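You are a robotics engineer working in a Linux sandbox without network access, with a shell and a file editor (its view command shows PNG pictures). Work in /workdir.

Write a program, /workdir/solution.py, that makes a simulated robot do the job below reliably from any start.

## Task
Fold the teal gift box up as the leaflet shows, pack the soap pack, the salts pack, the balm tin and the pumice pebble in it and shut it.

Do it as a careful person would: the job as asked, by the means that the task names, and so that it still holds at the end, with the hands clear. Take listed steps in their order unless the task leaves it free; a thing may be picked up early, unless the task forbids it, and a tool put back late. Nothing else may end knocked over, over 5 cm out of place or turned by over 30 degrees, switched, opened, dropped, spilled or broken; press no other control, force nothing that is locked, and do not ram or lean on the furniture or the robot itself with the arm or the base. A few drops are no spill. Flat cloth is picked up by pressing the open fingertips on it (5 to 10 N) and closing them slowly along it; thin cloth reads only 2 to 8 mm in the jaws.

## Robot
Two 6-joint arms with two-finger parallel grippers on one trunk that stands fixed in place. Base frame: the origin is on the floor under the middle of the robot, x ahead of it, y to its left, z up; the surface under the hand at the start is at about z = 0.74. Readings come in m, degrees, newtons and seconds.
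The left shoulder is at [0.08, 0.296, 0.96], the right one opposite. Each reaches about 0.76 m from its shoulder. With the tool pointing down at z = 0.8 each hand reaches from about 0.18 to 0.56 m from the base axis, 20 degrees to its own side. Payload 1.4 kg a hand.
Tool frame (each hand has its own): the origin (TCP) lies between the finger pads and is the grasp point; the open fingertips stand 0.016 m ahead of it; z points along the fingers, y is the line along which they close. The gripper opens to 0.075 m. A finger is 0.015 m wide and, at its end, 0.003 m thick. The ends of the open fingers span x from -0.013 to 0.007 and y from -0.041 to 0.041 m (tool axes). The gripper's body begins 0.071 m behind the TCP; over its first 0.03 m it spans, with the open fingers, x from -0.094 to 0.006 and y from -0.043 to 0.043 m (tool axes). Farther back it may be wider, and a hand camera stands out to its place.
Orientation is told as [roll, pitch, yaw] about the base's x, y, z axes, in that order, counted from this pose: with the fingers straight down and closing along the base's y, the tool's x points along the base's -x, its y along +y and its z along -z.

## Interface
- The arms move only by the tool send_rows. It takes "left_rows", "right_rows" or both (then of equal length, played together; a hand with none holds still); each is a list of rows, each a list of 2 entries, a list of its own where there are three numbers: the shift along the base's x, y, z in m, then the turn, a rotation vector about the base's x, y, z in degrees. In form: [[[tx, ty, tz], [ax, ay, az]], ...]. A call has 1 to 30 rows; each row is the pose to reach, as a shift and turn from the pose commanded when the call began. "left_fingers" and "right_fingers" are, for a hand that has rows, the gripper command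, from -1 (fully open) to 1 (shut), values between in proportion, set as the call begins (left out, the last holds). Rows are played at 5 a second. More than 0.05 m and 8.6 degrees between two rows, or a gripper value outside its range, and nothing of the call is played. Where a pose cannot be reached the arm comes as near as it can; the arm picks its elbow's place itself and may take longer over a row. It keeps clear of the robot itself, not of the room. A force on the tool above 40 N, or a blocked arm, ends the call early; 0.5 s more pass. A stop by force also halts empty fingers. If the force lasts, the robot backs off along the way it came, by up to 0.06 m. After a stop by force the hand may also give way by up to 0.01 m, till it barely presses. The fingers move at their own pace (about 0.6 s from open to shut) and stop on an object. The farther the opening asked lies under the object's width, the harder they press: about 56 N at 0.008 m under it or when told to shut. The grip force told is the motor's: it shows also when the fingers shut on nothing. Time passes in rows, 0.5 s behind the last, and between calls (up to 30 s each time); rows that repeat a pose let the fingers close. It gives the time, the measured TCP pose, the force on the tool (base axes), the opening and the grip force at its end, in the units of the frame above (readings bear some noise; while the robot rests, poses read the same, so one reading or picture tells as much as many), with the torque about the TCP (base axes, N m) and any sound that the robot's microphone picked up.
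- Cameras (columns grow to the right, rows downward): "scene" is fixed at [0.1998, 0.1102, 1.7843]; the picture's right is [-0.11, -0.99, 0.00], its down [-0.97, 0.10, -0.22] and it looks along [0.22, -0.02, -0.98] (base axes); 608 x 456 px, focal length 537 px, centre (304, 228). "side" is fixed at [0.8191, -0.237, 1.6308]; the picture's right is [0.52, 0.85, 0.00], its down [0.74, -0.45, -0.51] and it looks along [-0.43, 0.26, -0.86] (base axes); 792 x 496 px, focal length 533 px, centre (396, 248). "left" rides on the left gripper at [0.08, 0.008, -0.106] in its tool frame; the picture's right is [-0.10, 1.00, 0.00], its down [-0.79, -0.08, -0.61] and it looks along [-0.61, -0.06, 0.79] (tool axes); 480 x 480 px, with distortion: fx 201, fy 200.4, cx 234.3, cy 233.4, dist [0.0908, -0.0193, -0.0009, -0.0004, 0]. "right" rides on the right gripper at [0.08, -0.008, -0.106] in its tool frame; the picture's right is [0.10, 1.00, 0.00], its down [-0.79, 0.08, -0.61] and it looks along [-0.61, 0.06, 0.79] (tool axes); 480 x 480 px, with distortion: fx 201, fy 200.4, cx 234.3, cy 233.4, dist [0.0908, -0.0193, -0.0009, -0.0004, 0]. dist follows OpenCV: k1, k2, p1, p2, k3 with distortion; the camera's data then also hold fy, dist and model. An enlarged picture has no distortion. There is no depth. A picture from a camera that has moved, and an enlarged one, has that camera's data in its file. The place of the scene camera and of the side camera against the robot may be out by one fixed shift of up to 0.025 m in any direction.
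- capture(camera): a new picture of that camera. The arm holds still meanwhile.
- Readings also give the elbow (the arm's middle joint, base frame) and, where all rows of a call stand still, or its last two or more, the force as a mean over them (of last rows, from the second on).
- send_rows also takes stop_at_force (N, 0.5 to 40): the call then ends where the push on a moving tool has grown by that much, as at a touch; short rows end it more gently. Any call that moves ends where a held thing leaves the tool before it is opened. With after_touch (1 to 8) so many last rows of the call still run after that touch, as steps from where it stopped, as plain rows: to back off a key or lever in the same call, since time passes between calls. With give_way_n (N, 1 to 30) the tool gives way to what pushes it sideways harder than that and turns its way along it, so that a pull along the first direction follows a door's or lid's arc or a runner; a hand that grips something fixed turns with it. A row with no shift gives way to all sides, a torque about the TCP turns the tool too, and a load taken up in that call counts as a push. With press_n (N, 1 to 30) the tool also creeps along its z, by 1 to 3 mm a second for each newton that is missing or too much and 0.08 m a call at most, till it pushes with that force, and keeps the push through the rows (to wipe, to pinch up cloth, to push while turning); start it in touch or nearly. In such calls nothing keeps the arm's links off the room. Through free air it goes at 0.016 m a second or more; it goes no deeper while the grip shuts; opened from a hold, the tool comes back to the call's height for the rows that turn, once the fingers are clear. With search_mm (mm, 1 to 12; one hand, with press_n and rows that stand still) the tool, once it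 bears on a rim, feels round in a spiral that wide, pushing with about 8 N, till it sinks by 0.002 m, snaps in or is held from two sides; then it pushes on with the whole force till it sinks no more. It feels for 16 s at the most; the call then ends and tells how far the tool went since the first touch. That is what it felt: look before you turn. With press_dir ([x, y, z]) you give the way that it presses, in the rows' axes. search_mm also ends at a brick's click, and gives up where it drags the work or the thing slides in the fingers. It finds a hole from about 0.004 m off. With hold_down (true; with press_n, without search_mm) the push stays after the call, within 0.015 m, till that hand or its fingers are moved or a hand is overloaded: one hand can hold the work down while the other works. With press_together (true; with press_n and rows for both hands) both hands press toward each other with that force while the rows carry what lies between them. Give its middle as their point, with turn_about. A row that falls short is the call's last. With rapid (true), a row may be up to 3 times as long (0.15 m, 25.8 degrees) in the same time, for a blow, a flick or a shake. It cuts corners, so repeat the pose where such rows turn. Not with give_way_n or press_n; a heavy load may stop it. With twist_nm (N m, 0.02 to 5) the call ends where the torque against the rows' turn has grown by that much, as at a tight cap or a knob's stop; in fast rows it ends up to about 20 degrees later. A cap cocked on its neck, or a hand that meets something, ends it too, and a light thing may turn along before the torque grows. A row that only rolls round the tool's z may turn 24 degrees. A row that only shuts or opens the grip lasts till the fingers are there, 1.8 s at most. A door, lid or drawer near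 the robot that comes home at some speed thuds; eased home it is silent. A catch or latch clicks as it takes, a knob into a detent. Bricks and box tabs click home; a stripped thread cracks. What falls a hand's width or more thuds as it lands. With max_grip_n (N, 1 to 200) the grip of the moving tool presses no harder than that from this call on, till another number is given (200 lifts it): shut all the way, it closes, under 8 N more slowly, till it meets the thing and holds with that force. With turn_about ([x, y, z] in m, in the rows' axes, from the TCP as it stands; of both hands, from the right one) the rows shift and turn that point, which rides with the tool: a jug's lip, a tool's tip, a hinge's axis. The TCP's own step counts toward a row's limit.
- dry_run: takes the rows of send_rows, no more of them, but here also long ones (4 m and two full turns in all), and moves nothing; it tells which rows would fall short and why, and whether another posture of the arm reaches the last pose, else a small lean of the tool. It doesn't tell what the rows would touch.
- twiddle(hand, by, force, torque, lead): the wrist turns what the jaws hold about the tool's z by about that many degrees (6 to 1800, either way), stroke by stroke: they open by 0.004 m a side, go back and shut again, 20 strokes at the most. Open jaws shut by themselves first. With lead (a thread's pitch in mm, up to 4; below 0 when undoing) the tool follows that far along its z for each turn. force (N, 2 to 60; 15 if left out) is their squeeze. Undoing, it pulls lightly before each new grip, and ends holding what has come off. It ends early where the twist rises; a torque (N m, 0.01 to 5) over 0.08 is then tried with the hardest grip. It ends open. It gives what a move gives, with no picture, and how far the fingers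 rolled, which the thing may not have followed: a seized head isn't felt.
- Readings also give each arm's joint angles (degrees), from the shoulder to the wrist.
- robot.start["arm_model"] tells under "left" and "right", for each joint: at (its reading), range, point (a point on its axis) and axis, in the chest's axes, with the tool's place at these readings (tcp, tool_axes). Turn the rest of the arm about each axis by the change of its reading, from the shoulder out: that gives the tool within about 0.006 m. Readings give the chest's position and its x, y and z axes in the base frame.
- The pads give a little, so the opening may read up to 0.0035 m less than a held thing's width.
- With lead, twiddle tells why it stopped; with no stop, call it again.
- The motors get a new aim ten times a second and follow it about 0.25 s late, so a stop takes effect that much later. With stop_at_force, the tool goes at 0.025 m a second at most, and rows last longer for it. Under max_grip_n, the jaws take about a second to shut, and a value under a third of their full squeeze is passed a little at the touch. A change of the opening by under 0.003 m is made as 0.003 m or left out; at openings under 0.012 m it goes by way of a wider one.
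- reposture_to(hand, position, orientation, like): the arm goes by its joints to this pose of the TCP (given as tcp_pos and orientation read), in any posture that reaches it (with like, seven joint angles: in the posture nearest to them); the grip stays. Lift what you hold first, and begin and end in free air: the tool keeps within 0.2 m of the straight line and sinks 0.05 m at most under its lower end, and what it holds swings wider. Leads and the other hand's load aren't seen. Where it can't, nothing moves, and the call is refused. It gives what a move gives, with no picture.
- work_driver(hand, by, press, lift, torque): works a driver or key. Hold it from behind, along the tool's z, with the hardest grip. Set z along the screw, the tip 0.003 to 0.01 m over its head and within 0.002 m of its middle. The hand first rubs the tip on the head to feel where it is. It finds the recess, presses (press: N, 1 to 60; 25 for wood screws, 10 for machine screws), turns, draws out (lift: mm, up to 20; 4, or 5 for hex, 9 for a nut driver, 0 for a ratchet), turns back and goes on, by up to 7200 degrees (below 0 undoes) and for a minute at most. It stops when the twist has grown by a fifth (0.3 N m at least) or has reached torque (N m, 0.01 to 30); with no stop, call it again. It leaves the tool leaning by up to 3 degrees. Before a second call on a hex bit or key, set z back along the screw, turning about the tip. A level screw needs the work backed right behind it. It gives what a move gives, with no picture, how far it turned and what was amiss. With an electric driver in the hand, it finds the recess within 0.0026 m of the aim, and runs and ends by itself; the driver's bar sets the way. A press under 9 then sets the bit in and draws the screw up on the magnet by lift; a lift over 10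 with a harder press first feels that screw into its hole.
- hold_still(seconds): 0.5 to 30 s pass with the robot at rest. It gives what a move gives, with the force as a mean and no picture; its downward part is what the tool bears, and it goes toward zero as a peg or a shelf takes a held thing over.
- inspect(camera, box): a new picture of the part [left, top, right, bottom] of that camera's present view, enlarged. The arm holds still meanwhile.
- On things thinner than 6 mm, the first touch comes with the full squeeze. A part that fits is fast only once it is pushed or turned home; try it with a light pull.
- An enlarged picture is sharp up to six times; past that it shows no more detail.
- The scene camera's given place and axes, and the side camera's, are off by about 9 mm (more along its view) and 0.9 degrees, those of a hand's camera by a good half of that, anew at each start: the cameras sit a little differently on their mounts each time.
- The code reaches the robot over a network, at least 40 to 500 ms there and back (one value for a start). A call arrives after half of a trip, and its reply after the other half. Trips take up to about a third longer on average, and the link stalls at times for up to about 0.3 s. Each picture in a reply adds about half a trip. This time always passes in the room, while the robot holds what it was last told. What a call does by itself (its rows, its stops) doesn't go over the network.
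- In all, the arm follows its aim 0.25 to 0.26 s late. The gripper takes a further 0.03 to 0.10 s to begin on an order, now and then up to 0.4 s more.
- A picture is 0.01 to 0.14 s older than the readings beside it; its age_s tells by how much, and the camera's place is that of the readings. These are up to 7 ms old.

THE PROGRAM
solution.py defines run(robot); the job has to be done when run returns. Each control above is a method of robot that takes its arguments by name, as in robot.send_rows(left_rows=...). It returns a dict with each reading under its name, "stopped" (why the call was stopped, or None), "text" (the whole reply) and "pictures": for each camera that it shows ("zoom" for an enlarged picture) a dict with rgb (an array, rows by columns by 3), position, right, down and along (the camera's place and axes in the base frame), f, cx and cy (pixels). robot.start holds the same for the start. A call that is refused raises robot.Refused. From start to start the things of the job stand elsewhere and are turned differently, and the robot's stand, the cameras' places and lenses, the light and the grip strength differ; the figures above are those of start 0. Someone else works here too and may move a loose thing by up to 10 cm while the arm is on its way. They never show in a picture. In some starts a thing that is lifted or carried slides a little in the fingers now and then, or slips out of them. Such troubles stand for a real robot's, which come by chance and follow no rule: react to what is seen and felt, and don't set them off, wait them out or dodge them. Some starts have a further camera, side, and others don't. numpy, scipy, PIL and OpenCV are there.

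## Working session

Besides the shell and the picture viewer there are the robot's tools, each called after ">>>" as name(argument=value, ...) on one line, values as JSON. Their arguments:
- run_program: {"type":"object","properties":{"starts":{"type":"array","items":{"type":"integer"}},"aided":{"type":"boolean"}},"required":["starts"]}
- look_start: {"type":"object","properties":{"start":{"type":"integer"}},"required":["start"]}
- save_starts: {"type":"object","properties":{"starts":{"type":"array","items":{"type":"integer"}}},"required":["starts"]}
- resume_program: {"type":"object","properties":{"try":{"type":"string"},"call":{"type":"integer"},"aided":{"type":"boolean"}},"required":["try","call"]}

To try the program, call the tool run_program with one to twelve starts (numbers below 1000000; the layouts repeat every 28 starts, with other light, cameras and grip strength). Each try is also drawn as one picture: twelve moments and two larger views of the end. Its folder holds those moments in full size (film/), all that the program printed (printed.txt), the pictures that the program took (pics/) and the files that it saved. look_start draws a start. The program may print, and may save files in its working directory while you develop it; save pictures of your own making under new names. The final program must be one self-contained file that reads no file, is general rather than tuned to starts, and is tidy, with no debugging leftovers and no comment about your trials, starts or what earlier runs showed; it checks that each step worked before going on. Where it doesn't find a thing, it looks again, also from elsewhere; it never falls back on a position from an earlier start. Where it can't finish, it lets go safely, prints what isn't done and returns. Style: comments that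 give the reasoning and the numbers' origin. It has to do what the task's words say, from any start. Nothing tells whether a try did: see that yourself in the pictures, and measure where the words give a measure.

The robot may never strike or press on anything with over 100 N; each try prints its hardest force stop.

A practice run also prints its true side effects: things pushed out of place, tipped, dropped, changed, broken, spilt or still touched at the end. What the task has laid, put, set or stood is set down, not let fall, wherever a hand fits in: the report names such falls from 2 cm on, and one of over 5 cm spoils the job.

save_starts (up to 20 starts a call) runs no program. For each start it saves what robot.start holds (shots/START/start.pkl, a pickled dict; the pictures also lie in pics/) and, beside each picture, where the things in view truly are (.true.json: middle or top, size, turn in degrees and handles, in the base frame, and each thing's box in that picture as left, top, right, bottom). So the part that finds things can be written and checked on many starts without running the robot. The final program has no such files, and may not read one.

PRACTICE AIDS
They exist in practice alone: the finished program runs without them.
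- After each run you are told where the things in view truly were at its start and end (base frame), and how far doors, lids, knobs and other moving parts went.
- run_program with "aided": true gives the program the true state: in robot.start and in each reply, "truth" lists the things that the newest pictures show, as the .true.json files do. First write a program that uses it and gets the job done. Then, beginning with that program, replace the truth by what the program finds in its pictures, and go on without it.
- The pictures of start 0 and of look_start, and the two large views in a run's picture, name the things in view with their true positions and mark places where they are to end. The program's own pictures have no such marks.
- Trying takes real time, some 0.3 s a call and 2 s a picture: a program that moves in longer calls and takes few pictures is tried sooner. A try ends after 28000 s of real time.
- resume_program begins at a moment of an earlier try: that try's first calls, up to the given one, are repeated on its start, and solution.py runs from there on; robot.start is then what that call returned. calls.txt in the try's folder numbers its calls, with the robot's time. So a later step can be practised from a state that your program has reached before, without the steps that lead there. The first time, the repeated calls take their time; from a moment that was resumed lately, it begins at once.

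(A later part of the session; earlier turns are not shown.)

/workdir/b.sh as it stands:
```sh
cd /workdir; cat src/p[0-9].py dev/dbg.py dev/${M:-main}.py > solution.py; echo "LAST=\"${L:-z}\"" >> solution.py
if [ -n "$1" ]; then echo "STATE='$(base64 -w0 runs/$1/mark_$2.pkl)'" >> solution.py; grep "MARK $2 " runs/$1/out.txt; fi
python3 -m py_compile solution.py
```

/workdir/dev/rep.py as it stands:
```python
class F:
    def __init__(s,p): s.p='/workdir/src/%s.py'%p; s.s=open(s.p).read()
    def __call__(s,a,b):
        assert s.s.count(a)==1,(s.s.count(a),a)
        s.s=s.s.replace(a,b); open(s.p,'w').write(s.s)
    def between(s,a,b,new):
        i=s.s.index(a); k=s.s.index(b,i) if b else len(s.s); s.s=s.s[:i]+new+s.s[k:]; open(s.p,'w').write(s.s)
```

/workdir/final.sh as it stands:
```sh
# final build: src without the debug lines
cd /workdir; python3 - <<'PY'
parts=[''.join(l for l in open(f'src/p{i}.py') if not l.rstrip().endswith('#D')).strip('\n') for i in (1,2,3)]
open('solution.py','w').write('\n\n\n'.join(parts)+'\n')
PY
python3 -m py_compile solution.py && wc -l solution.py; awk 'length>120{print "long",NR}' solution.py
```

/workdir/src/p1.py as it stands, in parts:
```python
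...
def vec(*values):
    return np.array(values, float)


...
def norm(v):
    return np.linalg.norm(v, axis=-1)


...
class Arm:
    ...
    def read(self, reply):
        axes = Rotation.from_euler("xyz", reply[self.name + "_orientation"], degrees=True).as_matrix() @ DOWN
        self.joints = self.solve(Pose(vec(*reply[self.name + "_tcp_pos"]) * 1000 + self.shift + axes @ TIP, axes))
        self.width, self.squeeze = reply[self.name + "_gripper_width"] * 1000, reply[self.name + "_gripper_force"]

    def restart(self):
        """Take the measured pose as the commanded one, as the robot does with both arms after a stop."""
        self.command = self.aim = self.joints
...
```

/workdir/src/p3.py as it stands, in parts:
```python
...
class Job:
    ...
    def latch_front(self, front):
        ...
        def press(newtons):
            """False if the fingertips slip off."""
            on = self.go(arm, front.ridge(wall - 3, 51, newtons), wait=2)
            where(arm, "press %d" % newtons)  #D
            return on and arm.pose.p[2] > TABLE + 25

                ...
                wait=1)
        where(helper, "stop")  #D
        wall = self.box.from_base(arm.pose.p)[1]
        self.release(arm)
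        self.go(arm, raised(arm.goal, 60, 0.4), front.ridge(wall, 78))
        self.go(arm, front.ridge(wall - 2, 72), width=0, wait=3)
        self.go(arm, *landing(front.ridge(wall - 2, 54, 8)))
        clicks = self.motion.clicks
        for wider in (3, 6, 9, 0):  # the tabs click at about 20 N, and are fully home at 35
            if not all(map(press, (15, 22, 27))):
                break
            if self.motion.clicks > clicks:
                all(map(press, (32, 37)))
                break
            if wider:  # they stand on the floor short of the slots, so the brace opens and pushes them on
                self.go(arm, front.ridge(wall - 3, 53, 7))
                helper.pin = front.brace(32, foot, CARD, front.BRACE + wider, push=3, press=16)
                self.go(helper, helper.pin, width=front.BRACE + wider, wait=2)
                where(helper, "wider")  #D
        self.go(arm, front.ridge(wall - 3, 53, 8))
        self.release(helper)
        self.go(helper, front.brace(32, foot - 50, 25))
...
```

```bash
cd /workdir && for d in runs/100_start1* runs/101_start1* runs/095_start*; do echo -n "${d#runs/}: "; grep -E "^[0-9]+ (press (27|32|37)|rolled)" $d/out.txt | tail -4 | sed -E 's/^[0-9]+ //; s/ e\[[^]]*\] w[0-9.]+ g[0-9]+//; s/ (fs|ns|ffe|nfe|fbe|nbe|lf|fw|bw|iw)[-0-9?]+\/-?[0-9]+//g; s/press //; s/ l p//; s/\/[0-9]+//g; s/  +/ /g; s/\[ /[/g' | tr '\n' '|'; echo; done | cut -c1-230
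```

```text
100_start112: 27[-62 80 46] F[0 2 26] B[5 -4 2] |32[-63 80 45] F[1 1 33] B[5 -4 2] wt82|37[-63 80 43] F[-1 2 35] B[5 -4 2] wt89|rolled B[5 0 -1] wt88 nW48|
100_start113: 27[-63 83 47] F[-2 3 28] B[4 -6 1] |32[-63 83 46] F[-1 2 32] B[4 -6 1] wt82|37[-63 83 45] F[1 1 35] B[4 -6 1] wt88|rolled B[5 -3 -1] wt88|
100_start114: 27[-59 80 47] F[-1 0 26] B[6 -4 1] |32[-61 81 43] F[0 1 28] B[6 -4 1] |37[-62 81 42] F[0 0 32] B[6 -4 1] wt87|rolled B[7 -1 0] wt88|
100_start115: 27[-61 83 47] F[-2 2 28] B[-9 -7 1] wt81|32[-61 83 46] F[-2 2 34] B[-9 -7 1] wt87|37[-61 84 45] F[-1 2 38] B[-9 -7 1] wt89|rolled B[-7 -2 0] wt88|
100_start116: 27[-59 79 47] F[0 1 27] B[-1 -2 0] |32[-60 80 46] F[0 0 31] B[-1 -2 0] wt82|37[-61 80 45] F[0 0 33] B[-1 -2 0] wt88|rolled B[3 1 0] wt88|
100_start117: 27[-61 87 47] F[-1 2 29] B[-5 4 1] |32[-61 87 46] F[1 0 31] B[-5 4 1] wt82|37[-62 87 45] F[0 2 35] B[-5 4 1] wt88|rolled B[1 1 0] wt88|
100_start118: 27[-61 84 47] F[-3 2 30] B[-12 -3 2] |32[-61 84 47] F[-2 2 33] B[-12 -3 2] wt81|37[-62 84 46] F[0 0 37] B[-12 -3 2] wt88|rolled B[-11 -3 0] wt87|
100_start119: 27[-62 87 47] F[1 1 28] B[3 6 3] |32[-62 87 46] F[0 0 33] B[3 6 3] |37[-63 88 45] F[-1 0 37] B[3 6 3] wt82|rolled B[-2 3 0] wt82|
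100_start120: 27[-64 81 45] F[0 1 27] B[1 -3 0] |32[-64 81 44] F[-2 2 31] B[1 -3 0] wt81|37[-65 80 43] F[0 2 36] B[1 -3 0] wt88|rolled B[0 1 0] wt88|
100_start121: 27[-62 82 46] F[-2 2 27] B[3 -8 1] wt82|32[-62 82 45] F[0 1 31] B[3 -8 1] wt88|37[-63 82 44] F[-1 2 38] B[3 -8 1] wt90|rolled B[3 -4 0] wt88|
100_start122: 27[-62 79 45] F[2 1 28] B[4 -7 1] |32[-63 79 43] F[0 0 31] B[4 -7 1] wt81|37[-64 79 42] F[0 0 36] B[4 -7 1] wt87|rolled B[4 -4 -2] wt87|
100_start123: 27[-62 79 45] F[1 1 28] B[6 -4 3]|32[-62 79 45] F[1 2 32] B[6 -4 3] wt81|37[-63 80 44] F[-2 0 36] B[6 -4 3] wt89|rolled B[6 2 0] wt88|
101_start115: 27[-61 84 47] F[-1 2 29] B[-8 -7 1] |32[-61 84 46] F[-1 2 32] B[-8 -7 1] wt83|37[-61 85 46] F[2 1 36] B[-8 -7 1] wt89|rolled B[-7 -4 0] wt88|
101_start120: 27[-63 79 45] F[0 1 30] B[-1 -3 1] |32[-63 79 44] F[0 0 32] B[-1 -3 1] |37[-64 78 43] F[-3 1 36] B[-1 -3 1] wt86|rolled B[0 0 -1] wt87|
101_start124: 27[-62 78 48] F[-3 2 29] B[-7 -2 2]|32[-62 78 47] F[-2 1 34] B[-7 -2 2] wt87|37[-62 79 46] F[0 1 37] B[-7 -2 2] wt90|rolled B[-5 1 0] wt88|
101_start125: 27[-64 78 46] F[-2 2 29] B[2 -8 1] |32[-64 79 45] F[-2 2 34] B[2 -8 1] wt84|37[-64 79 44] F[0 1 37] B[2 -8 1] wt89|rolled B[2 -2 0] wt88|
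101_start126: 27[-60 81 46] F[0 2 27] B[-9 1 1] |32[-60 81 46] F[1 1 31] B[-9 1 1] wt84|37[-61 81 45] F[1 2 35] B[-9 1 1] wt89|rolled B[-5 3 0] wt88|
101_start127: 27[-59 84 49] F[-2 3 30] B[-12 0 1]|32[-60 84 48] F[0 1 33] B[-12 0 1] wt83|37[-60 84 48] F[0 1 37] B[-12 0 1] wt89|rolled B[-10 3 0] wt88|
101_start128: 27[-63 77 46] F[2 1 29] B[4 -4 2] |32[-63 77 45] F[1 0 32] B[4 -4 2] wt82|37[-63 77 44] F[0 0 35] B[4 -4 2] wt88|rolled B[4 1 0] wt88|
101_start129: 27[-63 83 46] F[-3 3 30] B[3 -1 1] wt81|32[-63 83 45] F[-3 2 35] B[3 -1 1] wt88|37[-64 84 44] F[-1 1 36] B[3 -1 1] wt90|rolled B[3 1 0] wt88|
101_start130: 27[-59 83 46] F[0 2 26] B[1 -4 1] |32[-60 84 45] F[0 1 30] B[1 -4 1] |37[-61 84 44] F[2 2 33] B[1 -4 1] wt82|rolled B[2 -2 1] wt82|
101_start131: 27[-61 78 45] F[0 2 28] B[1 -5 0] |32[-62 78 44] F[-1 1 31] B[1 -5 0] wt82|37[-63 79 43] F[0 0 35] B[1 -5 0] wt89|rolled B[2 -2 0] wt88|
101_start132: 27[-62 82 46] F[-2 3 29] B[-9 2 2] |32[-63 82 46] F[-1 1 32] B[-9 2 2] wt84|37[-63 82 45] F[1 1 36] B[-9 2 2] wt89|rolled B[-7 6 1] wt88|
101_start133: 27[-58 82 48] F[0 1 26] B[3 5 1] wt80|32[-59 82 46] F[-1 1 30] B[3 5 1] |37[-60 82 45] F[-1 0 34] B[3 5 1] wt81|rolled B[5 4 0] wt80|
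095_start35: 27[-61 80 47] F[1 2 28] B[-1 -5 1] |32[-61 80 46] F[1 1 33] B[-1 -5 1] wt82|37[-62 80 45] F[0 1 37] B[-1 -5 1] wt89|rolled B[1 0 0] wt88|
095_start37: 27[-59 83 46] F[-1 1 26] B[-1 -2 1] |32[-59 84 45] F[1 2 30] B[-1 -2 1] wt84|37[-60 84 44] F[1 1 35] B[-1 -2 1] wt89|rolled B[2 2 0] wt88|
095_start39: 27[-60 82 44] F[-2 1 27] B[1 1 1] |32[-60 82 44] F[-1 0 30] B[1 1 1] wt84|37[-61 82 43] F[1 0 34] B[1 1 1] wt90|rolled B[6 4 1] wt89|
095_start41: 27[-63 82 47] F[-1 2 30] B[4 -6 1]|32[-63 82 46] F[1 1 32] B[4 -6 1] wt83|37[-63 82 45] F[-1 0 37] B[4 -6 1] wt89|rolled B[5 -3 0] wt88 nW48|
095_start42: 27[-62 86 46] F[-1 3 28] B[-11 1 0] |32[-63 86 45] F[-1 2 32] B[-11 1 0] wt84|37[-63 86 44] F[0 0 36] B[-11 1 0] wt89|rolled B[-4 2 0] wt88|
095_start43: 27[-61 88 48] F[-4 2 30] B[-18 3 0] wt80|32[-61 88 48] F[-2 2 33] B[-18 3 0] wt81|37[-61 88 47] F[-2 1 37] B[-18 3 0] wt88|rolled B[-8 0 0] wt87|
095_start44: 27[-60 79 47] F[0 2 27] B[5 -5 1] |32[-60 79 46] F[1 1 31] B[5 -5 1]|37[-61 79 46] F[0 0 34] B[5 -5 1] wt83|rolled B[6 0 0] wt82|
095_start47: 27[-58 84 47] F[-2 2 25] B[-2 -1 -1] wt81|32[-61 85 44] F[-1 3 28] B[-2 -1 -1] |37[-61 84 43] F[0 1 32] B[-2 -1 -1] wt82|rolled B[2 -2 -1] wt82|
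095_start48: 27[-62 80 47] F[-2 2 28] B[-9 -1 1] wt81|32[-63 80 47] F[0 1 34] B[-9 -1 1] wt84|37[-63 80 46] F[-2 2 38] B[-9 -1 1] wt90|rolled B[-6 3 0] wt88|
095_start49: 27[-59 79 45] F[-1 2 27] B[3 -2 1] |32[-59 80 45] F[1 0 31] B[3 -2 1] wt81|37[-60 79 43] F[3 1 33] B[3 -2 1] wt89|rolled B[7 1 0] wt88|
095_start50: 27[-57 86 47] F[-1 2 26] B[-3 -11 -1] |32[-58 87 45] F[-1 1 29] B[-3 -11 -1] wt81|37[-59 87 44] F[-1 1 33] B[-3 -11 -1] wt86|rolled B[1 -9 -1] wt87|
095_start53: 27[-63 77 42] F[-2 2 25] B[-5 -5 2] |32[-64 77 41] F[-2 1 30] B[-5 -5 2] wt82|37[-64 78 39] F[-2 0 35] B[-5 -5 2] wt88|rolled B[-3 -2 0] wt88|
```

```bash
cd /workdir && python3 - <<'E'
exec(open('/workdir/dev/rep.py').read()); rep=F('p1')
rep("""reply[self.name + "_gripper_force"]

""","""reply[self.name + "_gripper_force"]
        self.force = norm(vec(*reply[self.name + "_contact_force"]))

""")
rep=F('p3')
rep("""        for wider in (3, 6, 9, 0):  # the tabs click at about 20 N, and are fully home at 35
""","""        for wider in (3, 6, 9, 0):  # the tabs click at about 25 N, and are fully home at 30 to 38
""")
rep("""                all(map(press, (32, 37)))
""","""                if press(32) and press(36):
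                    press(36 + 39 - arm.force)  # just short of the 40 N at which the robot stops
""")
E
L=g ./b.sh 101_start133 f
```

```text
MARK f 275 T617 [432.  79.  -5.]
```

>>> resume_program(try="101_start133", call=275, aided=true)

```text
start 133: the program ran to its end; ended at 717 s after 53 calls; force stops 2, the hardest at 40 N; side effects: none; picture: runs/104_start133/film.png
truly, at the start (base frame, m): teal gift box middle [0.487, 0.107, 0.741], turned 163.0 degrees; soap pack middle [0.425, 0.346, 0.751], turned -93.0 degrees; teal gift box inside top [0.487, 0.106, 0.743], turned 163.0 degrees; salts pack middle [0.583, -0.395, 0.751], turned 135.0 degrees; balm tin middle [0.486, -0.381, 0.75], turned 177.0 degrees; pumice pebble middle [0.624, 0.339, 0.751], turned 159.0 degrees; teal gift box right side middle [0.367, 0.144, 0.741], turned to 0.0 degrees (shut 90.0, open 0.0); teal gift box right front ear middle [0.402, 0.256, 0.741], turned to -0.0 degrees (shut 90.0, open 0.0); teal gift box right back ear middle [0.334, 0.034, 0.741], turned to 0.0 degrees (shut 90.0, open 0.0); teal gift box front wall middle [0.521, 0.218, 0.741], turned to -0.0 degrees (shut 90.0, open 0.0); teal gift box wall top middle [0.529, 0.244, 0.741], turned to -0.0 degrees (shut 90.0, open 0.0); teal gift box inner wall middle [0.537, 0.27, 0.741], turned to 0.0 degrees (shut 90.0, open 0.0); teal gift box back wall middle [0.453, -0.003, 0.741], turned to -0.0 degrees (shut 90.0, open 0.0); teal gift box right lid wing middle [0.31, -0.078, 0.741], turned to 0.0 degrees (shut 90.0, open 0.0); teal gift box left side middle [0.608, 0.071, 0.741], turned to 0.0 degrees (shut 90.0, open 0.0); teal gift box left front ear middle [0.642, 0.183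, 0.741], turned to -0.0 degrees (shut 90.0, open 0.0)
truly, at the end (base frame, m): teal gift box middle [0.434, 0.079, 0.742], turned 176.0 degrees; soap pack middle [0.417, 0.346, 0.751], turned -103.0 degrees; teal gift box inside top [0.433, 0.077, 0.743], turned 176.0 degrees; salts pack middle [0.583, -0.395, 0.751], turned 135.0 degrees; balm tin middle [0.486, -0.381, 0.75], turned 177.0 degrees; pumice pebble middle [0.624, 0.339, 0.751], turned 159.0 degrees; teal gift box lid flap middle [0.411, -0.246, 0.756], turned to 49.5 degrees (shut 90.0, open 0.0); teal gift box right front ear middle [0.367, 0.172, 0.766], turned to 89.6 degrees (shut 90.0, open 0.0); teal gift box right lid wing middle [0.302, -0.142, 0.742], turned to 0.1 degrees (shut 90.0, open 0.0); teal gift box wall top middle [0.44, 0.167, 0.79], turned to 86.8 degrees (shut 90.0, open 0.0); teal gift box front wall middle [0.44, 0.17, 0.766], turned to 89.4 degrees (shut 90.0, open 0.0); teal gift box inner wall middle [0.439, 0.163, 0.766], turned to 92.4 degrees (shut 90.0, open 0.0); teal gift box lid middle [0.418, -0.147, 0.741], turned to 0.0 degrees (shut 90.0, open 0.0); teal gift box left front ear middle [0.512, 0.162, 0.766], turned to 89.6 degrees (shut 90.0, open 0.0); teal gift box right side middle [0.332, 0.086, 0.766], turned to 89.2 degrees (shut 90.0, open 0.0)
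truly, parts that move: teal gift box right side turns from 90 (shut) to 0 (open) degrees: 0 at the start, 0 to 143.4 on the way, 89.2 at the end; teal gift box right front ear turns from 90 (shut) to 0 (open) degrees: -0 at the start, -16.7 to 145.9 on the way, 89.6 at the end; teal gift box right back ear turns from 90 (shut) to 0 (open) degrees: 0 at the start, -17 to 156.7 on the way, 93.6 at the end; teal gift box front wall turns from 90 (shut) to 0 (open) degrees: -0 at the start, -1.4 to 90.6 on the way, 89.4 at the end; teal gift box wall top turns from 90 (shut) to 0 (open) degrees: -0 at the start, -0.1 to 88.3 on the way, 86.8 at the end; teal gift box inner wall turns from 90 (shut) to 0 (open) degrees: 0 at the start, 0 to 147.5 on the way, 92.4 at the end; teal gift box back wall turns from 90 (shut) to 0 (open) degrees: -0 at the start, -4 to 3.6 on the way, -0 at the end; teal gift box right lid wing turns from 90 (shut) to 0 (open) degrees: 0 at the start, 0 to 0.1 on the way, 0.1 at the end
```

```bash
cd /workdir && grep -v missed runs/104_start133/out.txt | cut -c1-170 | tail -12; L=g ./b.sh 101_start130 f
```

```text
  >> 302 row 3 (left): lost
304 D l p[-53  80  16] e[ 2 -3  1] w8.5 g49 F[ 1 -3  9] B[ 3 -1  2] wt57/0 iw123/71 ns88/86
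309 stop r p[25 67 11] e[-1  0  0] w26.5 g0 F[ 4  0 10] B[ 3 -1  2] wt58/0 iw121/71
315 press 15 l p[-57  77  54] e[-2  1  3] w0.0 g40 F[ 0  4 18] B[3 0 2] iw120/71
316 press 22 l p[-59  76  50] e[-4  0 -1] w0.0 g39 F[-1  3 25] B[3 0 2] wt77/0 iw103/71 fs89/88 ns89/86
  >> 317 heard: click, click
317 press 27 l p[-62  76  46] e[-7  1 -5] w0.0 g39 F[-2  3 29] B[3 0 2] wt80/0 iw101/71
318 press 32 l p[-62  77  45] e[-7  1 -6] w0.0 g39 F[-3  1 33] B[3 0 2] 
319 press 36 l p[-63  77  45] e[-8  1 -6] w0.0 g40 F[-3  1 36] B[3 0 2] wt82/0 iw99/71
320 press 38 l p[-63  76  44] e[-8  1 -7] w0.0 g40 F[ 0  0 37] B[3 0 2] wt87/0 iw94/71
328 rolled B[5 5 0] fw89/87 wt87/88 iw92/88 lf50/51 fs?/90 fbe?/91 nbe?/92
MARK g 328 T717 [429.  74.  -4.]
MARK f 248 T570 [395.  61.   1.]
```

```bash
cd /workdir && ./final.sh && python3 dev/lint.py; grep -c "#D\|#X" solution.py; wc -l solution.py; cp solution.py bak/solution_105.py; for i in 1 2 3; do cp src/p$i.py bak/p${i}_105.py; done; sed -n '/^def run/,$p' solution.py
```

```text
2071 solution.py
unused global run
unused def run
0
2071 solution.py
def run(robot):
    job = Job(robot)
    steps, setbacks = job.steps(), 0
    while steps and setbacks < 4:
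        words, step, *details = steps[0]
        try:
            step(*details)
            del steps[0]
        except Exception as trouble:  # whatever it is, the hands let go and stand clear before the step is begun anew
            print(f"Could not {words}: {trouble}.")
            setbacks += 1
            with contextlib.suppress(GiveUp, robot.Refused):
                job.stand_clear()
    print(f"Not done: {'; '.join(step[0] for step in steps)}." if steps else "The box is folded, packed and shut.")
```

>>> run_program(starts=[134,135,136,137,138,139,140,141,142,143,144,145])

```text
start 134: the program ran to its end; ended at 1374 s after 539 calls; force stops 0; side effects: none; picture: runs/105_start134/film.png
truly, at the start (base frame, m): teal gift box middle [0.43, 0.069, 0.741], turned -173.0 degrees; soap pack middle [0.377, 0.339, 0.751], turned -71.0 degrees; teal gift box inside top [0.43, 0.067, 0.743], turned -173.0 degrees; salts pack middle [0.491, -0.369, 0.751], turned -45.0 degrees; balm tin middle [0.377, -0.358, 0.75], turned -64.0 degrees; pumice pebble middle [0.473, 0.397, 0.751], turned 128.0 degrees; teal gift box right lid wing middle [0.344, -0.173, 0.741], turned to 0.0 degrees (shut 90.0, open 0.0); teal gift box right front ear middle [0.29, 0.169, 0.741], turned to -0.0 degrees (shut 90.0, open 0.0); teal gift box right side middle [0.305, 0.053, 0.741], turned to 0.0 degrees (shut 90.0, open 0.0); teal gift box lid middle [0.459, -0.155, 0.741], turned to 0.0 degrees (shut 90.0, open 0.0); teal gift box right back ear middle [0.32, -0.061, 0.741], turned to 0.0 degrees (shut 90.0, open 0.0); teal gift box front wall middle [0.415, 0.184, 0.741], turned to -0.0 degrees (shut 90.0, open 0.0); teal gift box wall top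 middle [0.411, 0.211, 0.741], turned to -0.0 degrees (shut 90.0, open 0.0); teal gift box inner wall middle [0.408, 0.238, 0.741], turned to 0.0 degrees (shut 90.0, open 0.0); teal gift box lid flap middle [0.472, -0.26, 0.741], turned to 0.0 degrees (shut 90.0, open 0.0); teal gift box back wall middle [0.445, -0.046, 0.741], turned to -0.0 degrees (shut 90.0, open 0.0)
truly, at the end (base frame, m): teal gift box middle [0.427, 0.067, 0.741], turned 172.0 degrees; soap pack middle [0.473, 0.093, 0.754], turned -8.0 degrees; teal gift box inside top [0.427, 0.065, 0.743], turned 172.0 degrees; salts pack middle [0.464, 0.02, 0.754], turned -8.0 degrees; balm tin middle [0.381, 0.029, 0.753], turned -160.0 degrees; pumice pebble middle [0.389, 0.106, 0.754], turned 172.0 degrees; teal gift box right front ear middle [0.367, 0.164, 0.766], turned to 89.6 degrees (shut 90.0, open 0.0); teal gift box wall top middle [0.439, 0.155, 0.79], turned to 84.8 degrees (shut 90.0, open 0.0); teal gift box front wall middle [0.44, 0.158, 0.766], turned to 89.4 degrees (shut 90.0, open 0.0); teal gift box inner wall middle [0.439, 0.151, 0.767], turned to 94.3 degrees (shut 90.0, open 0.0); teal gift box lid flap middle [0.438, 0.147, 0.763], turned to 85.6 degrees (shut 90.0, open 0.0); teal gift box right side middle [0.326, 0.081, 0.766], turned to 89.6 degrees (shut 90.0, open 0.0); teal gift box right lid wing middle [0.332, 0.076, 0.767], turned to 94.4 degrees (shut 90.0, open 0.0); teal gift box left front ear middle [0.511, 0.145, 0.766], turned to 89.6 degrees (shut 90.0, open 0.0)
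truly, parts that move: teal gift box right lid wing turns from 90 (shut) to 0 (open) degrees: 0 at the start, 0 to 158.6 on the way, 94.4 at the end; teal gift box right front ear turns from 90 (shut) to 0 (open) degrees: -0 at the start, -8.4 to 145 on the way, 89.6 at the end; teal gift box right side turns from 90 (shut) to 0 (open) degrees: 0 at the start, 0 to 140 on the way, 89.6 at the end; teal gift box lid turns from 90 (shut) to 0 (open) degrees: 0 at the start, -2.5 to 94.6 on the way, 94.2 at the end; teal gift box right back ear turns from 90 (shut) to 0 (open) degrees: 0 at the start, -8.7 to 157 on the way, 90.2 at the end; teal gift box front wall turns from 90 (shut) to 0 (open) degrees: -0 at the start, -1.9 to 90.7 on the way, 89.4 at the end; teal gift box wall top turns from 90 (shut) to 0 (open) degrees: -0 at the start, -0.1 to 89.2 on the way, 84.8 at the end; teal gift box inner wall turns from 90 (shut) to 0 (open) degrees: 0 at the start, 0 to 137.4 on the way, 94.3 at the end
The box is folded, packed and shut.

start 135: the program ran to its end; ended at 1335 s after 630 calls; force stops 1, the hardest at 40 N; side effects: none; picture: runs/105_start135/film.png
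truly, at the start (base frame, m): teal gift box middle [0.485, 0.096, 0.741], turned -176.0 degrees; soap pack middle [0.349, 0.397, 0.751], turned -10.0 degrees; teal gift box inside top [0.486, 0.095, 0.743], turned -176.0 degrees; salts pack middle [0.516, -0.351, 0.751], turned 60.0 degrees; balm tin middle [0.389, -0.378, 0.75], turned 165.0 degrees; pumice pebble middle [0.507, 0.388, 0.751], turned 83.0 degrees; teal gift box right front ear middle [0.353, 0.206, 0.741], turned to -0.0 degrees (shut 90.0, open 0.0); teal gift box right side middle [0.36, 0.089, 0.741], turned to 0.0 degrees (shut 90.0, open 0.0); teal gift box right back ear middle [0.367, -0.026, 0.741], turned to 0.0 degrees (shut 90.0, open 0.0); teal gift box right lid wing middle [0.384, -0.14, 0.741], turned to 0.0 degrees (shut 90.0, open 0.0); teal gift box front wall middle [0.478, 0.212, 0.741], turned to -0.0 degrees (shut 90.0, open 0.0); teal gift box wall top middle [0.476, 0.239, 0.741], turned to -0.0 degrees (shut 90.0, open 0.0); teal gift box inner wall middle [0.475, 0.266, 0.741], turned to 0.0 degrees (shut 90.0, open 0.0); teal gift box back wall middle [0.493, -0.019, 0.741], turned to -0.0 degrees (shut 90.0, open 0.0); teal gift box lid middle [0.499, -0.129, 0.741], turned to 0.0 degrees (shut 90.0, open 0.0); teal gift box lid flap middle [0.506, -0.235, 0.741], turned to 0.0 degrees (shut 90.0, open 0.0)
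truly, at the end (base frame, m): teal gift box middle [0.41, 0.058, 0.741], turned 175.0 degrees; soap pack middle [0.453, 0.089, 0.754], turned -5.0 degrees; teal gift box inside top [0.41, 0.056, 0.743], turned 175.0 degrees; salts pack middle [0.449, 0.017, 0.754], turned -5.0 degrees; balm tin middle [0.368, 0.021, 0.753], turned 70.0 degrees; pumice pebble middle [0.371, 0.097, 0.754], turned -4.0 degrees; teal gift box right front ear middle [0.345, 0.152, 0.766], turned to 89.6 degrees (shut 90.0, open 0.0); teal gift box wall top middle [0.417, 0.146, 0.79], turned to 86.5 degrees (shut 90.0, open 0.0); teal gift box front wall middle [0.418, 0.149, 0.766], turned to 89.4 degrees (shut 90.0, open 0.0); teal gift box inner wall middle [0.417, 0.142, 0.766], turned to 92.6 degrees (shut 90.0, open 0.0); teal gift box lid flap middle [0.417, 0.138, 0.764], turned to 85.6 degrees (shut 90.0, open 0.0); teal gift box left front ear middle [0.49, 0.14, 0.766], turned to 89.6 degrees (shut 90.0, open 0.0)
truly, parts that move: teal gift box right front ear turns from 90 (shut) to 0 (open) degrees: -0 at the start, -14.6 to 144.2 on the way, 89.6 at the end; teal gift box right side turns from 90 (shut) to 0 (open) degrees: 0 at the start, 0 to 142.9 on the way, 89.5 at the end; teal gift box right back ear turns from 90 (shut) to 0 (open) degrees: 0 at the start, -14.9 to 156.5 on the way, 90.2 at the end; teal gift box right lid wing turns from 90 (shut) to 0 (open) degrees: 0 at the start, 0 to 155.2 on the way, 90.6 at the end; teal gift box front wall turns from 90 (shut) to 0 (open) degrees: -0 at the start, -1.7 to 90.6 on the way, 89.4 at the end; teal gift box wall top turns from 90 (shut) to 0 (open) degrees: -0 at the start, -0 to 90.4 on the way, 86.5 at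 the end; teal gift box inner wall turns from 90 (shut) to 0 (open) degrees: 0 at the start, 0 to 122.5 on the way, 92.6 at the end; teal gift box back wall turns from 90 (shut) to 0 (open) degrees: -0 at the start, -2.9 to 90.6 on the way, 90.5 at the end
The box is folded, packed and shut.

start 136: the program ran to its end; ended at 1312 s after 563 calls; force stops 0; side effects: none; picture: runs/105_start136/film.png
truly, at the start (base frame, m): teal gift box middle [0.494, 0.148, 0.741], turned 165.0 degrees; soap pack middle [0.398, 0.403, 0.751], turned -25.0 degrees; teal gift box inside top [0.494, 0.146, 0.743], turned 165.0 degrees; salts pack middle [0.584, -0.344, 0.751], turned -179.0 degrees; balm tin middle [0.476, -0.36, 0.75], turned 24.0 degrees; pumice pebble middle [0.586, 0.394, 0.751], turned -68.0 degrees; teal gift box right lid wing middle [0.323, -0.044, 0.741], turned to 0.0 degrees (shut 90.0, open 0.0); teal gift box lid flap middle [0.408, -0.173, 0.741], turned to 0.0 degrees (shut 90.0, open 0.0); teal gift box lid middle [0.435, -0.071, 0.741], turned to 0.0 degrees (shut 90.0, open 0.0); teal gift box right back ear middle [0.343, 0.069, 0.741], turned to 0.0 degrees (shut 90.0, open 0.0); teal gift box right side middle [0.373, 0.181, 0.741], turned to 0.0 degrees (shut 90.0, open 0.0); teal gift box back wall middle [0.464, 0.036, 0.741], turned to -0.0 degrees (shut 90.0, open 0.0); teal gift box left lid wing middle [0.546, -0.104, 0.741], turned to 0.0 degrees (shut 90.0, open 0.0); teal gift box right front ear middle [0.404, 0.294, 0.741], turned to -0.0 degrees (shut 90.0, open 0.0); teal gift box left back ear middle [0.585, 0.004, 0.741], turned to 0.0 degrees (shut 90.0, open 0.0); teal gift box front wall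 middle [0.524, 0.26, 0.741], turned to -0.0 degrees (shut 90.0, open 0.0)
truly, at the end (base frame, m): teal gift box middle [0.426, 0.06, 0.741], turned -178.0 degrees; soap pack middle [0.468, 0.101, 0.754], turned 1.0 degrees; teal gift box inside top [0.426, 0.058, 0.743], turned -178.0 degrees; salts pack middle [0.468, 0.017, 0.754], turned -179.0 degrees; balm tin middle [0.386, 0.017, 0.753], turned -65.0 degrees; pumice pebble middle [0.389, 0.099, 0.754], turned -2.0 degrees; teal gift box right front ear middle [0.351, 0.146, 0.766], turned to 89.6 degrees (shut 90.0, open 0.0); teal gift box wall top middle [0.423, 0.149, 0.79], turned to 85.4 degrees (shut 90.0, open 0.0); teal gift box front wall middle [0.423, 0.152, 0.766], turned to 89.4 degrees (shut 90.0, open 0.0); teal gift box inner wall middle [0.423, 0.145, 0.766], turned to 93.8 degrees (shut 90.0, open 0.0); teal gift box lid flap middle [0.423, 0.141, 0.763], turned to 86.3 degrees (shut 90.0, open 0.0); teal gift box left front ear middle [0.496, 0.15, 0.766], turned to 89.6 degrees (shut 90.0, open 0.0)
truly, parts that move: teal gift box right lid wing turns from 90 (shut) to 0 (open) degrees: 0 at the start, 0 to 162.3 on the way, 93.1 at the end; teal gift box lid flap turns from 90 (shut) to 0 (open) degrees: 0 at the start, 0 to 119.2 on the way, 86.3 at the end; teal gift box lid turns from 90 (shut) to 0 (open) degrees: 0 at the start, -2.1 to 93.7 on the way, 91.6 at the end; teal gift box right back ear turns from 90 (shut) to 0 (open) degrees: 0 at the start, -20.1 to 156.4 on the way, 91.6 at the end; teal gift box right side turns from 90 (shut) to 0 (open) degrees: 0 at the start, 0 to 144.6 on the way, 89.6 at the end; teal gift box back wall turns from 90 (shut) to 0 (open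) degrees: -0 at the start, -2 to 90.6 on the way, 90.6 at the end; teal gift box left lid wing turns from 90 (shut) to 0 (open) degrees: 0 at the start, -0.5 to 157.4 on the way, 93.7 at the end; teal gift box right front ear turns from 90 (shut) to 0 (open) degrees: -0 at the start, -19.7 to 146.3 on the way, 89.6 at the end
The box is folded, packed and shut.

start 137: the program ran to its end; ended at 1489 s after 587 calls; force stops 2, the hardest at 50 N; side effects: none; picture: runs/105_start137/film.png
truly, at the start (base frame, m): teal gift box middle [0.489, 0.01, 0.741], turned 149.0 degrees; soap pack middle [0.427, 0.257, 0.751], turned -25.0 degrees; teal gift box inside top [0.488, 0.008, 0.743], turned 149.0 degrees; salts pack middle [0.594, -0.414, 0.751], turned -87.0 degrees; balm tin middle [0.393, -0.455, 0.75], turned 139.0 degrees; pumice pebble middle [0.55, 0.279, 0.751], turned -170.0 degrees; teal gift box lid middle [0.373, -0.185, 0.741], turned to -0.0 degrees (shut 90.0, open 0.0); teal gift box lid flap middle [0.319, -0.276, 0.741], turned to 0.0 degrees (shut 90.0, open 0.0); teal gift box left lid wing middle [0.471, -0.246, 0.741], turned to 0.0 degrees (shut 90.0, open 0.0); teal gift box back wall middle [0.429, -0.09, 0.741], turned to -0.0 degrees (shut 90.0, open 0.0); teal gift box right lid wing middle [0.272, -0.128, 0.741], turned to 0.0 degrees (shut 90.0, open 0.0); teal gift box left back ear middle [0.537, -0.153, 0.741], turned to 0.0 degrees (shut 90.0, open 0.0); teal gift box right back ear middle [0.322, -0.025, 0.741], turned to 0.0 degrees (shut 90.0, open 0.0); teal gift box left side middle [0.597, -0.054, 0.741], turned to 0.0 degrees (shut 90.0, open 0.0); teal gift box right side middle [0.381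, 0.074, 0.741], turned to 0.0 degrees (shut 90.0, open 0.0); teal gift box right front ear middle [0.441, 0.175, 0.741], turned to -0.0 degrees (shut 90.0, open 0.0)
truly, at the end (base frame, m): teal gift box middle [0.477, 0.05, 0.741], turned 170.0 degrees; soap pack middle [0.526, 0.075, 0.754], turned -11.0 degrees; teal gift box inside top [0.476, 0.048, 0.743], turned 170.0 degrees; salts pack middle [0.52, 0.0, 0.754], turned -10.0 degrees; balm tin middle [0.429, 0.018, 0.753], turned 68.0 degrees; pumice pebble middle [0.447, 0.091, 0.754], turned 171.0 degrees; teal gift box right front ear middle [0.421, 0.15, 0.766], turned to 89.6 degrees (shut 90.0, open 0.0); teal gift box wall top middle [0.493, 0.137, 0.79], turned to 86.1 degrees (shut 90.0, open 0.0); teal gift box front wall middle [0.493, 0.14, 0.766], turned to 89.4 degrees (shut 90.0, open 0.0)
truly, parts that move: teal gift box lid turns from 90 (shut) to 0 (open) degrees: -0 at the start, -2.3 to 94.7 on the way, 94.4 at the end; teal gift box lid flap turns from 90 (shut) to 0 (open) degrees: 0 at the start, 0 to 120.1 on the way, 85.4 at the end; teal gift box left lid wing turns from 90 (shut) to 0 (open) degrees: 0 at the start, -0.3 to 152.4 on the way, 90.5 at the end; teal gift box back wall turns from 90 (shut) to 0 (open) degrees: -0 at the start, -4 to 90.6 on the way, 87.8 at the end; teal gift box right lid wing turns from 90 (shut) to 0 (open) degrees: 0 at the start, 0 to 157.6 on the way, 92.1 at the end; teal gift box left back ear turns from 90 (shut) to 0 (open) degrees: 0 at the start, -26.9 to 156.9 on the way, 90.3 at the end; teal gift box right back ear turns from 90 (shut) to 0 (open) degrees: 0 at the start, -22.4 to 145.5 on the way, 89.4 at the end; teal gift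 box left side turns from 90 (shut) to 0 (open) degrees: 0 at the start, 0 to 145.7 on the way, 89.6 at the end
The box is folded, packed and shut.

start 138: the program ran to its end; ended at 1253 s after 572 calls; force stops 1, the hardest at 41 N; side effects: none; picture: runs/105_start138/film.png
truly, at the start (base frame, m): teal gift box middle [0.481, 0.0, 0.741], turned 168.0 degrees; soap pack middle [0.454, 0.293, 0.751], turned 50.0 degrees; teal gift box inside top [0.481, -0.002, 0.743], turned 168.0 degrees; salts pack middle [0.574, -0.419, 0.751], turned -63.0 degrees; balm tin middle [0.457, -0.421, 0.75], turned -121.0 degrees; pumice pebble middle [0.595, 0.282, 0.751], turned 142.0 degrees; teal gift box right lid wing middle [0.32, -0.2, 0.741], turned to 0.0 degrees (shut 90.0, open 0.0); teal gift box lid middle [0.433, -0.222, 0.741], turned to 0.0 degrees (shut 90.0, open 0.0); teal gift box right front ear middle [0.383, 0.141, 0.741], turned to -0.0 degrees (shut 90.0, open 0.0); teal gift box right back ear middle [0.334, -0.087, 0.741], turned to 0.0 degrees (shut 90.0, open 0.0); teal gift box lid flap middle [0.411, -0.325, 0.741], turned to 0.0 degrees (shut 90.0, open 0.0); teal gift box right side middle [0.358, 0.026, 0.741], turned to 0.0 degrees (shut 90.0, open 0.0); teal gift box back wall middle [0.457, -0.114, 0.741], turned to -0.0 degrees (shut 90.0, open 0.0); teal gift box front wall middle [0.505, 0.113, 0.741], turned to -0.0 degrees (shut 90.0, open 0.0); teal gift box left lid wing middle [0.546, -0.249, 0.741], turned to 0.0 degrees (shut 90.0, open 0.0); teal gift box wall top middle [0.511, 0.139, 0.741], turned to -0.0 degrees (shut 90.0, open 0.0)
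truly, at the end (base frame, m): teal gift box middle [0.377, 0.057, 0.741], turned -168.0 degrees; soap pack middle [0.41, 0.097, 0.754], turned 11.0 degrees; teal gift box inside top [0.377, 0.055, 0.743], turned -168.0 degrees; salts pack middle [0.425, 0.024, 0.754], turned 12.0 degrees; balm tin middle [0.346, 0.008, 0.753], turned 161.0 degrees; pumice pebble middle [0.333, 0.079, 0.754], turned -168.0 degrees; teal gift box wall top middle [0.359, 0.143, 0.79], turned to 86.4 degrees (shut 90.0, open 0.0); teal gift box front wall middle [0.358, 0.146, 0.766], turned to 89.4 degrees (shut 90.0, open 0.0); teal gift box inner wall middle [0.359, 0.14, 0.766], turned to 92.7 degrees (shut 90.0, open 0.0); teal gift box right front ear middle [0.288, 0.128, 0.766], turned to 89.6 degrees (shut 90.0, open 0.0); teal gift box lid flap middle [0.36, 0.135, 0.763], turned to 85.4 degrees (shut 90.0, open 0.0); teal gift box left front ear middle [0.429, 0.158, 0.766], turned to 89.6 degrees (shut 90.0, open 0.0)
truly, parts that move: teal gift box right lid wing turns from 90 (shut) to 0 (open) degrees: 0 at the start, 0 to 159.6 on the way, 95 at the end; teal gift box lid turns from 90 (shut) to 0 (open) degrees: 0 at the start, -1.7 to 94.6 on the way, 94.3 at the end; teal gift box right front ear turns from 90 (shut) to 0 (open) degrees: -0 at the start, -19.8 to 146.2 on the way, 89.6 at the end; teal gift box right back ear turns from 90 (shut) to 0 (open) degrees: 0 at the start, -20.2 to 156.7 on the way, 90.3 at the end; teal gift box lid flap turns from 90 (shut) to 0 (open) degrees: 0 at the start, 0 to 118.5 on the way, 85.4 at the end; teal gift box right side turns from 90 (shut) to 0 (open) degrees: 0 at the start, 0 to 144.6 on the way, 89.6 at the end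; teal gift box back wall turns from 90 (shut) to 0 (open) degrees: -0 at the start, -2 to 90.6 on the way, 87.8 at the end; teal gift box front wall turns from 90 (shut) to 0 (open) degrees: -0 at the start, -1.3 to 90.6 on the way, 89.4 at the end
The box is folded, packed and shut.

start 139: the program ran to its end; ended at 1198 s after 545 calls; force stops 0; side effects: none; picture: runs/105_start139/film.png
truly, at the start (base frame, m): teal gift box middle [0.381, 0.013, 0.741], turned 159.0 degrees; soap pack middle [0.388, 0.34, 0.751], turned -32.0 degrees; teal gift box inside top [0.381, 0.012, 0.743], turned 159.0 degrees; salts pack middle [0.497, -0.417, 0.751], turned -178.0 degrees; balm tin middle [0.358, -0.378, 0.75], turned -160.0 degrees; pumice pebble middle [0.513, 0.315, 0.751], turned 11.0 degrees; teal gift box lid middle [0.301, -0.198, 0.741], turned to 0.0 degrees (shut 90.0, open 0.0); teal gift box back wall middle [0.34, -0.095, 0.741], turned to -0.0 degrees (shut 90.0, open 0.0); teal gift box right lid wing middle [0.191, -0.16, 0.741], turned to 0.0 degrees (shut 90.0, open 0.0); teal gift box right back ear middle [0.223, -0.05, 0.741], turned to 0.0 degrees (shut 90.0, open 0.0); teal gift box left lid wing middle [0.408, -0.242, 0.741], turned to 0.0 degrees (shut 90.0, open 0.0); teal gift box lid flap middle [0.263, -0.297, 0.741], turned to 0.0 degrees (shut 90.0, open 0.0); teal gift box right side middle [0.264, 0.058, 0.741], turned to 0.0 degrees (shut 90.0, open 0.0); teal gift box left back ear middle [0.458, -0.139, 0.741], turned to 0.0 degrees (shut 90.0, open 0.0); teal gift box right front ear middle [0.306, 0.168, 0.741], turned to -0.0 degrees (shut 90.0, open 0.0); teal gift box front wall middle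 [0.423, 0.122, 0.741], turned to -0.0 degrees (shut 90.0, open 0.0)
truly, at the end (base frame, m): teal gift box middle [0.408, 0.073, 0.741], turned -180.0 degrees; soap pack middle [0.451, 0.106, 0.754], turned 0.0 degrees; teal gift box inside top [0.408, 0.071, 0.743], turned -180.0 degrees; salts pack middle [0.447, 0.03, 0.754], turned -179.0 degrees; balm tin middle [0.366, 0.026, 0.753], turned 111.0 degrees; pumice pebble middle [0.37, 0.105, 0.754], turned 0.0 degrees; teal gift box right front ear middle [0.335, 0.161, 0.766], turned to 89.6 degrees (shut 90.0, open 0.0); teal gift box wall top middle [0.407, 0.161, 0.79], turned to 85.5 degrees (shut 90.0, open 0.0); teal gift box front wall middle [0.407, 0.164, 0.766], turned to 89.4 degrees (shut 90.0, open 0.0); teal gift box inner wall middle [0.407, 0.157, 0.766], turned to 93.6 degrees (shut 90.0, open 0.0); teal gift box lid flap middle [0.407, 0.153, 0.763], turned to 85.5 degrees (shut 90.0, open 0.0); teal gift box left front ear middle [0.48, 0.161, 0.766], turned to 89.6 degrees (shut 90.0, open 0.0)
truly, parts that move: teal gift box lid turns from 90 (shut) to 0 (open) degrees: 0 at the start, -2.2 to 94.6 on the way, 91.7 at the end; teal gift box back wall turns from 90 (shut) to 0 (open) degrees: -0 at the start, -2.1 to 90.6 on the way, 90.5 at the end; teal gift box right lid wing turns from 90 (shut) to 0 (open) degrees: 0 at the start, 0 to 161.7 on the way, 96.4 at the end; teal gift box right back ear turns from 90 (shut) to 0 (open) degrees: 0 at the start, -21.5 to 156.5 on the way, 90.3 at the end; teal gift box left lid wing turns from 90 (shut) to 0 (open) degrees: 0 at the start, 0 to 157.5 on the way, 93.9 at the end; teal gift box lid flap turns from 90 (shut) to 0 (open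) degrees: 0 at the start, 0 to 118.8 on the way, 85.5 at the end; teal gift box right side turns from 90 (shut) to 0 (open) degrees: 0 at the start, 0 to 145.1 on the way, 89.6 at the end; teal gift box left back ear turns from 90 (shut) to 0 (open) degrees: 0 at the start, -39.5 to 156.1 on the way, 90.3 at the end
The box is folded, packed and shut.

start 140: the program ran to its end; ended at 1359 s after 554 calls; force stops 0; side effects: none; picture: runs/105_start140/film.png
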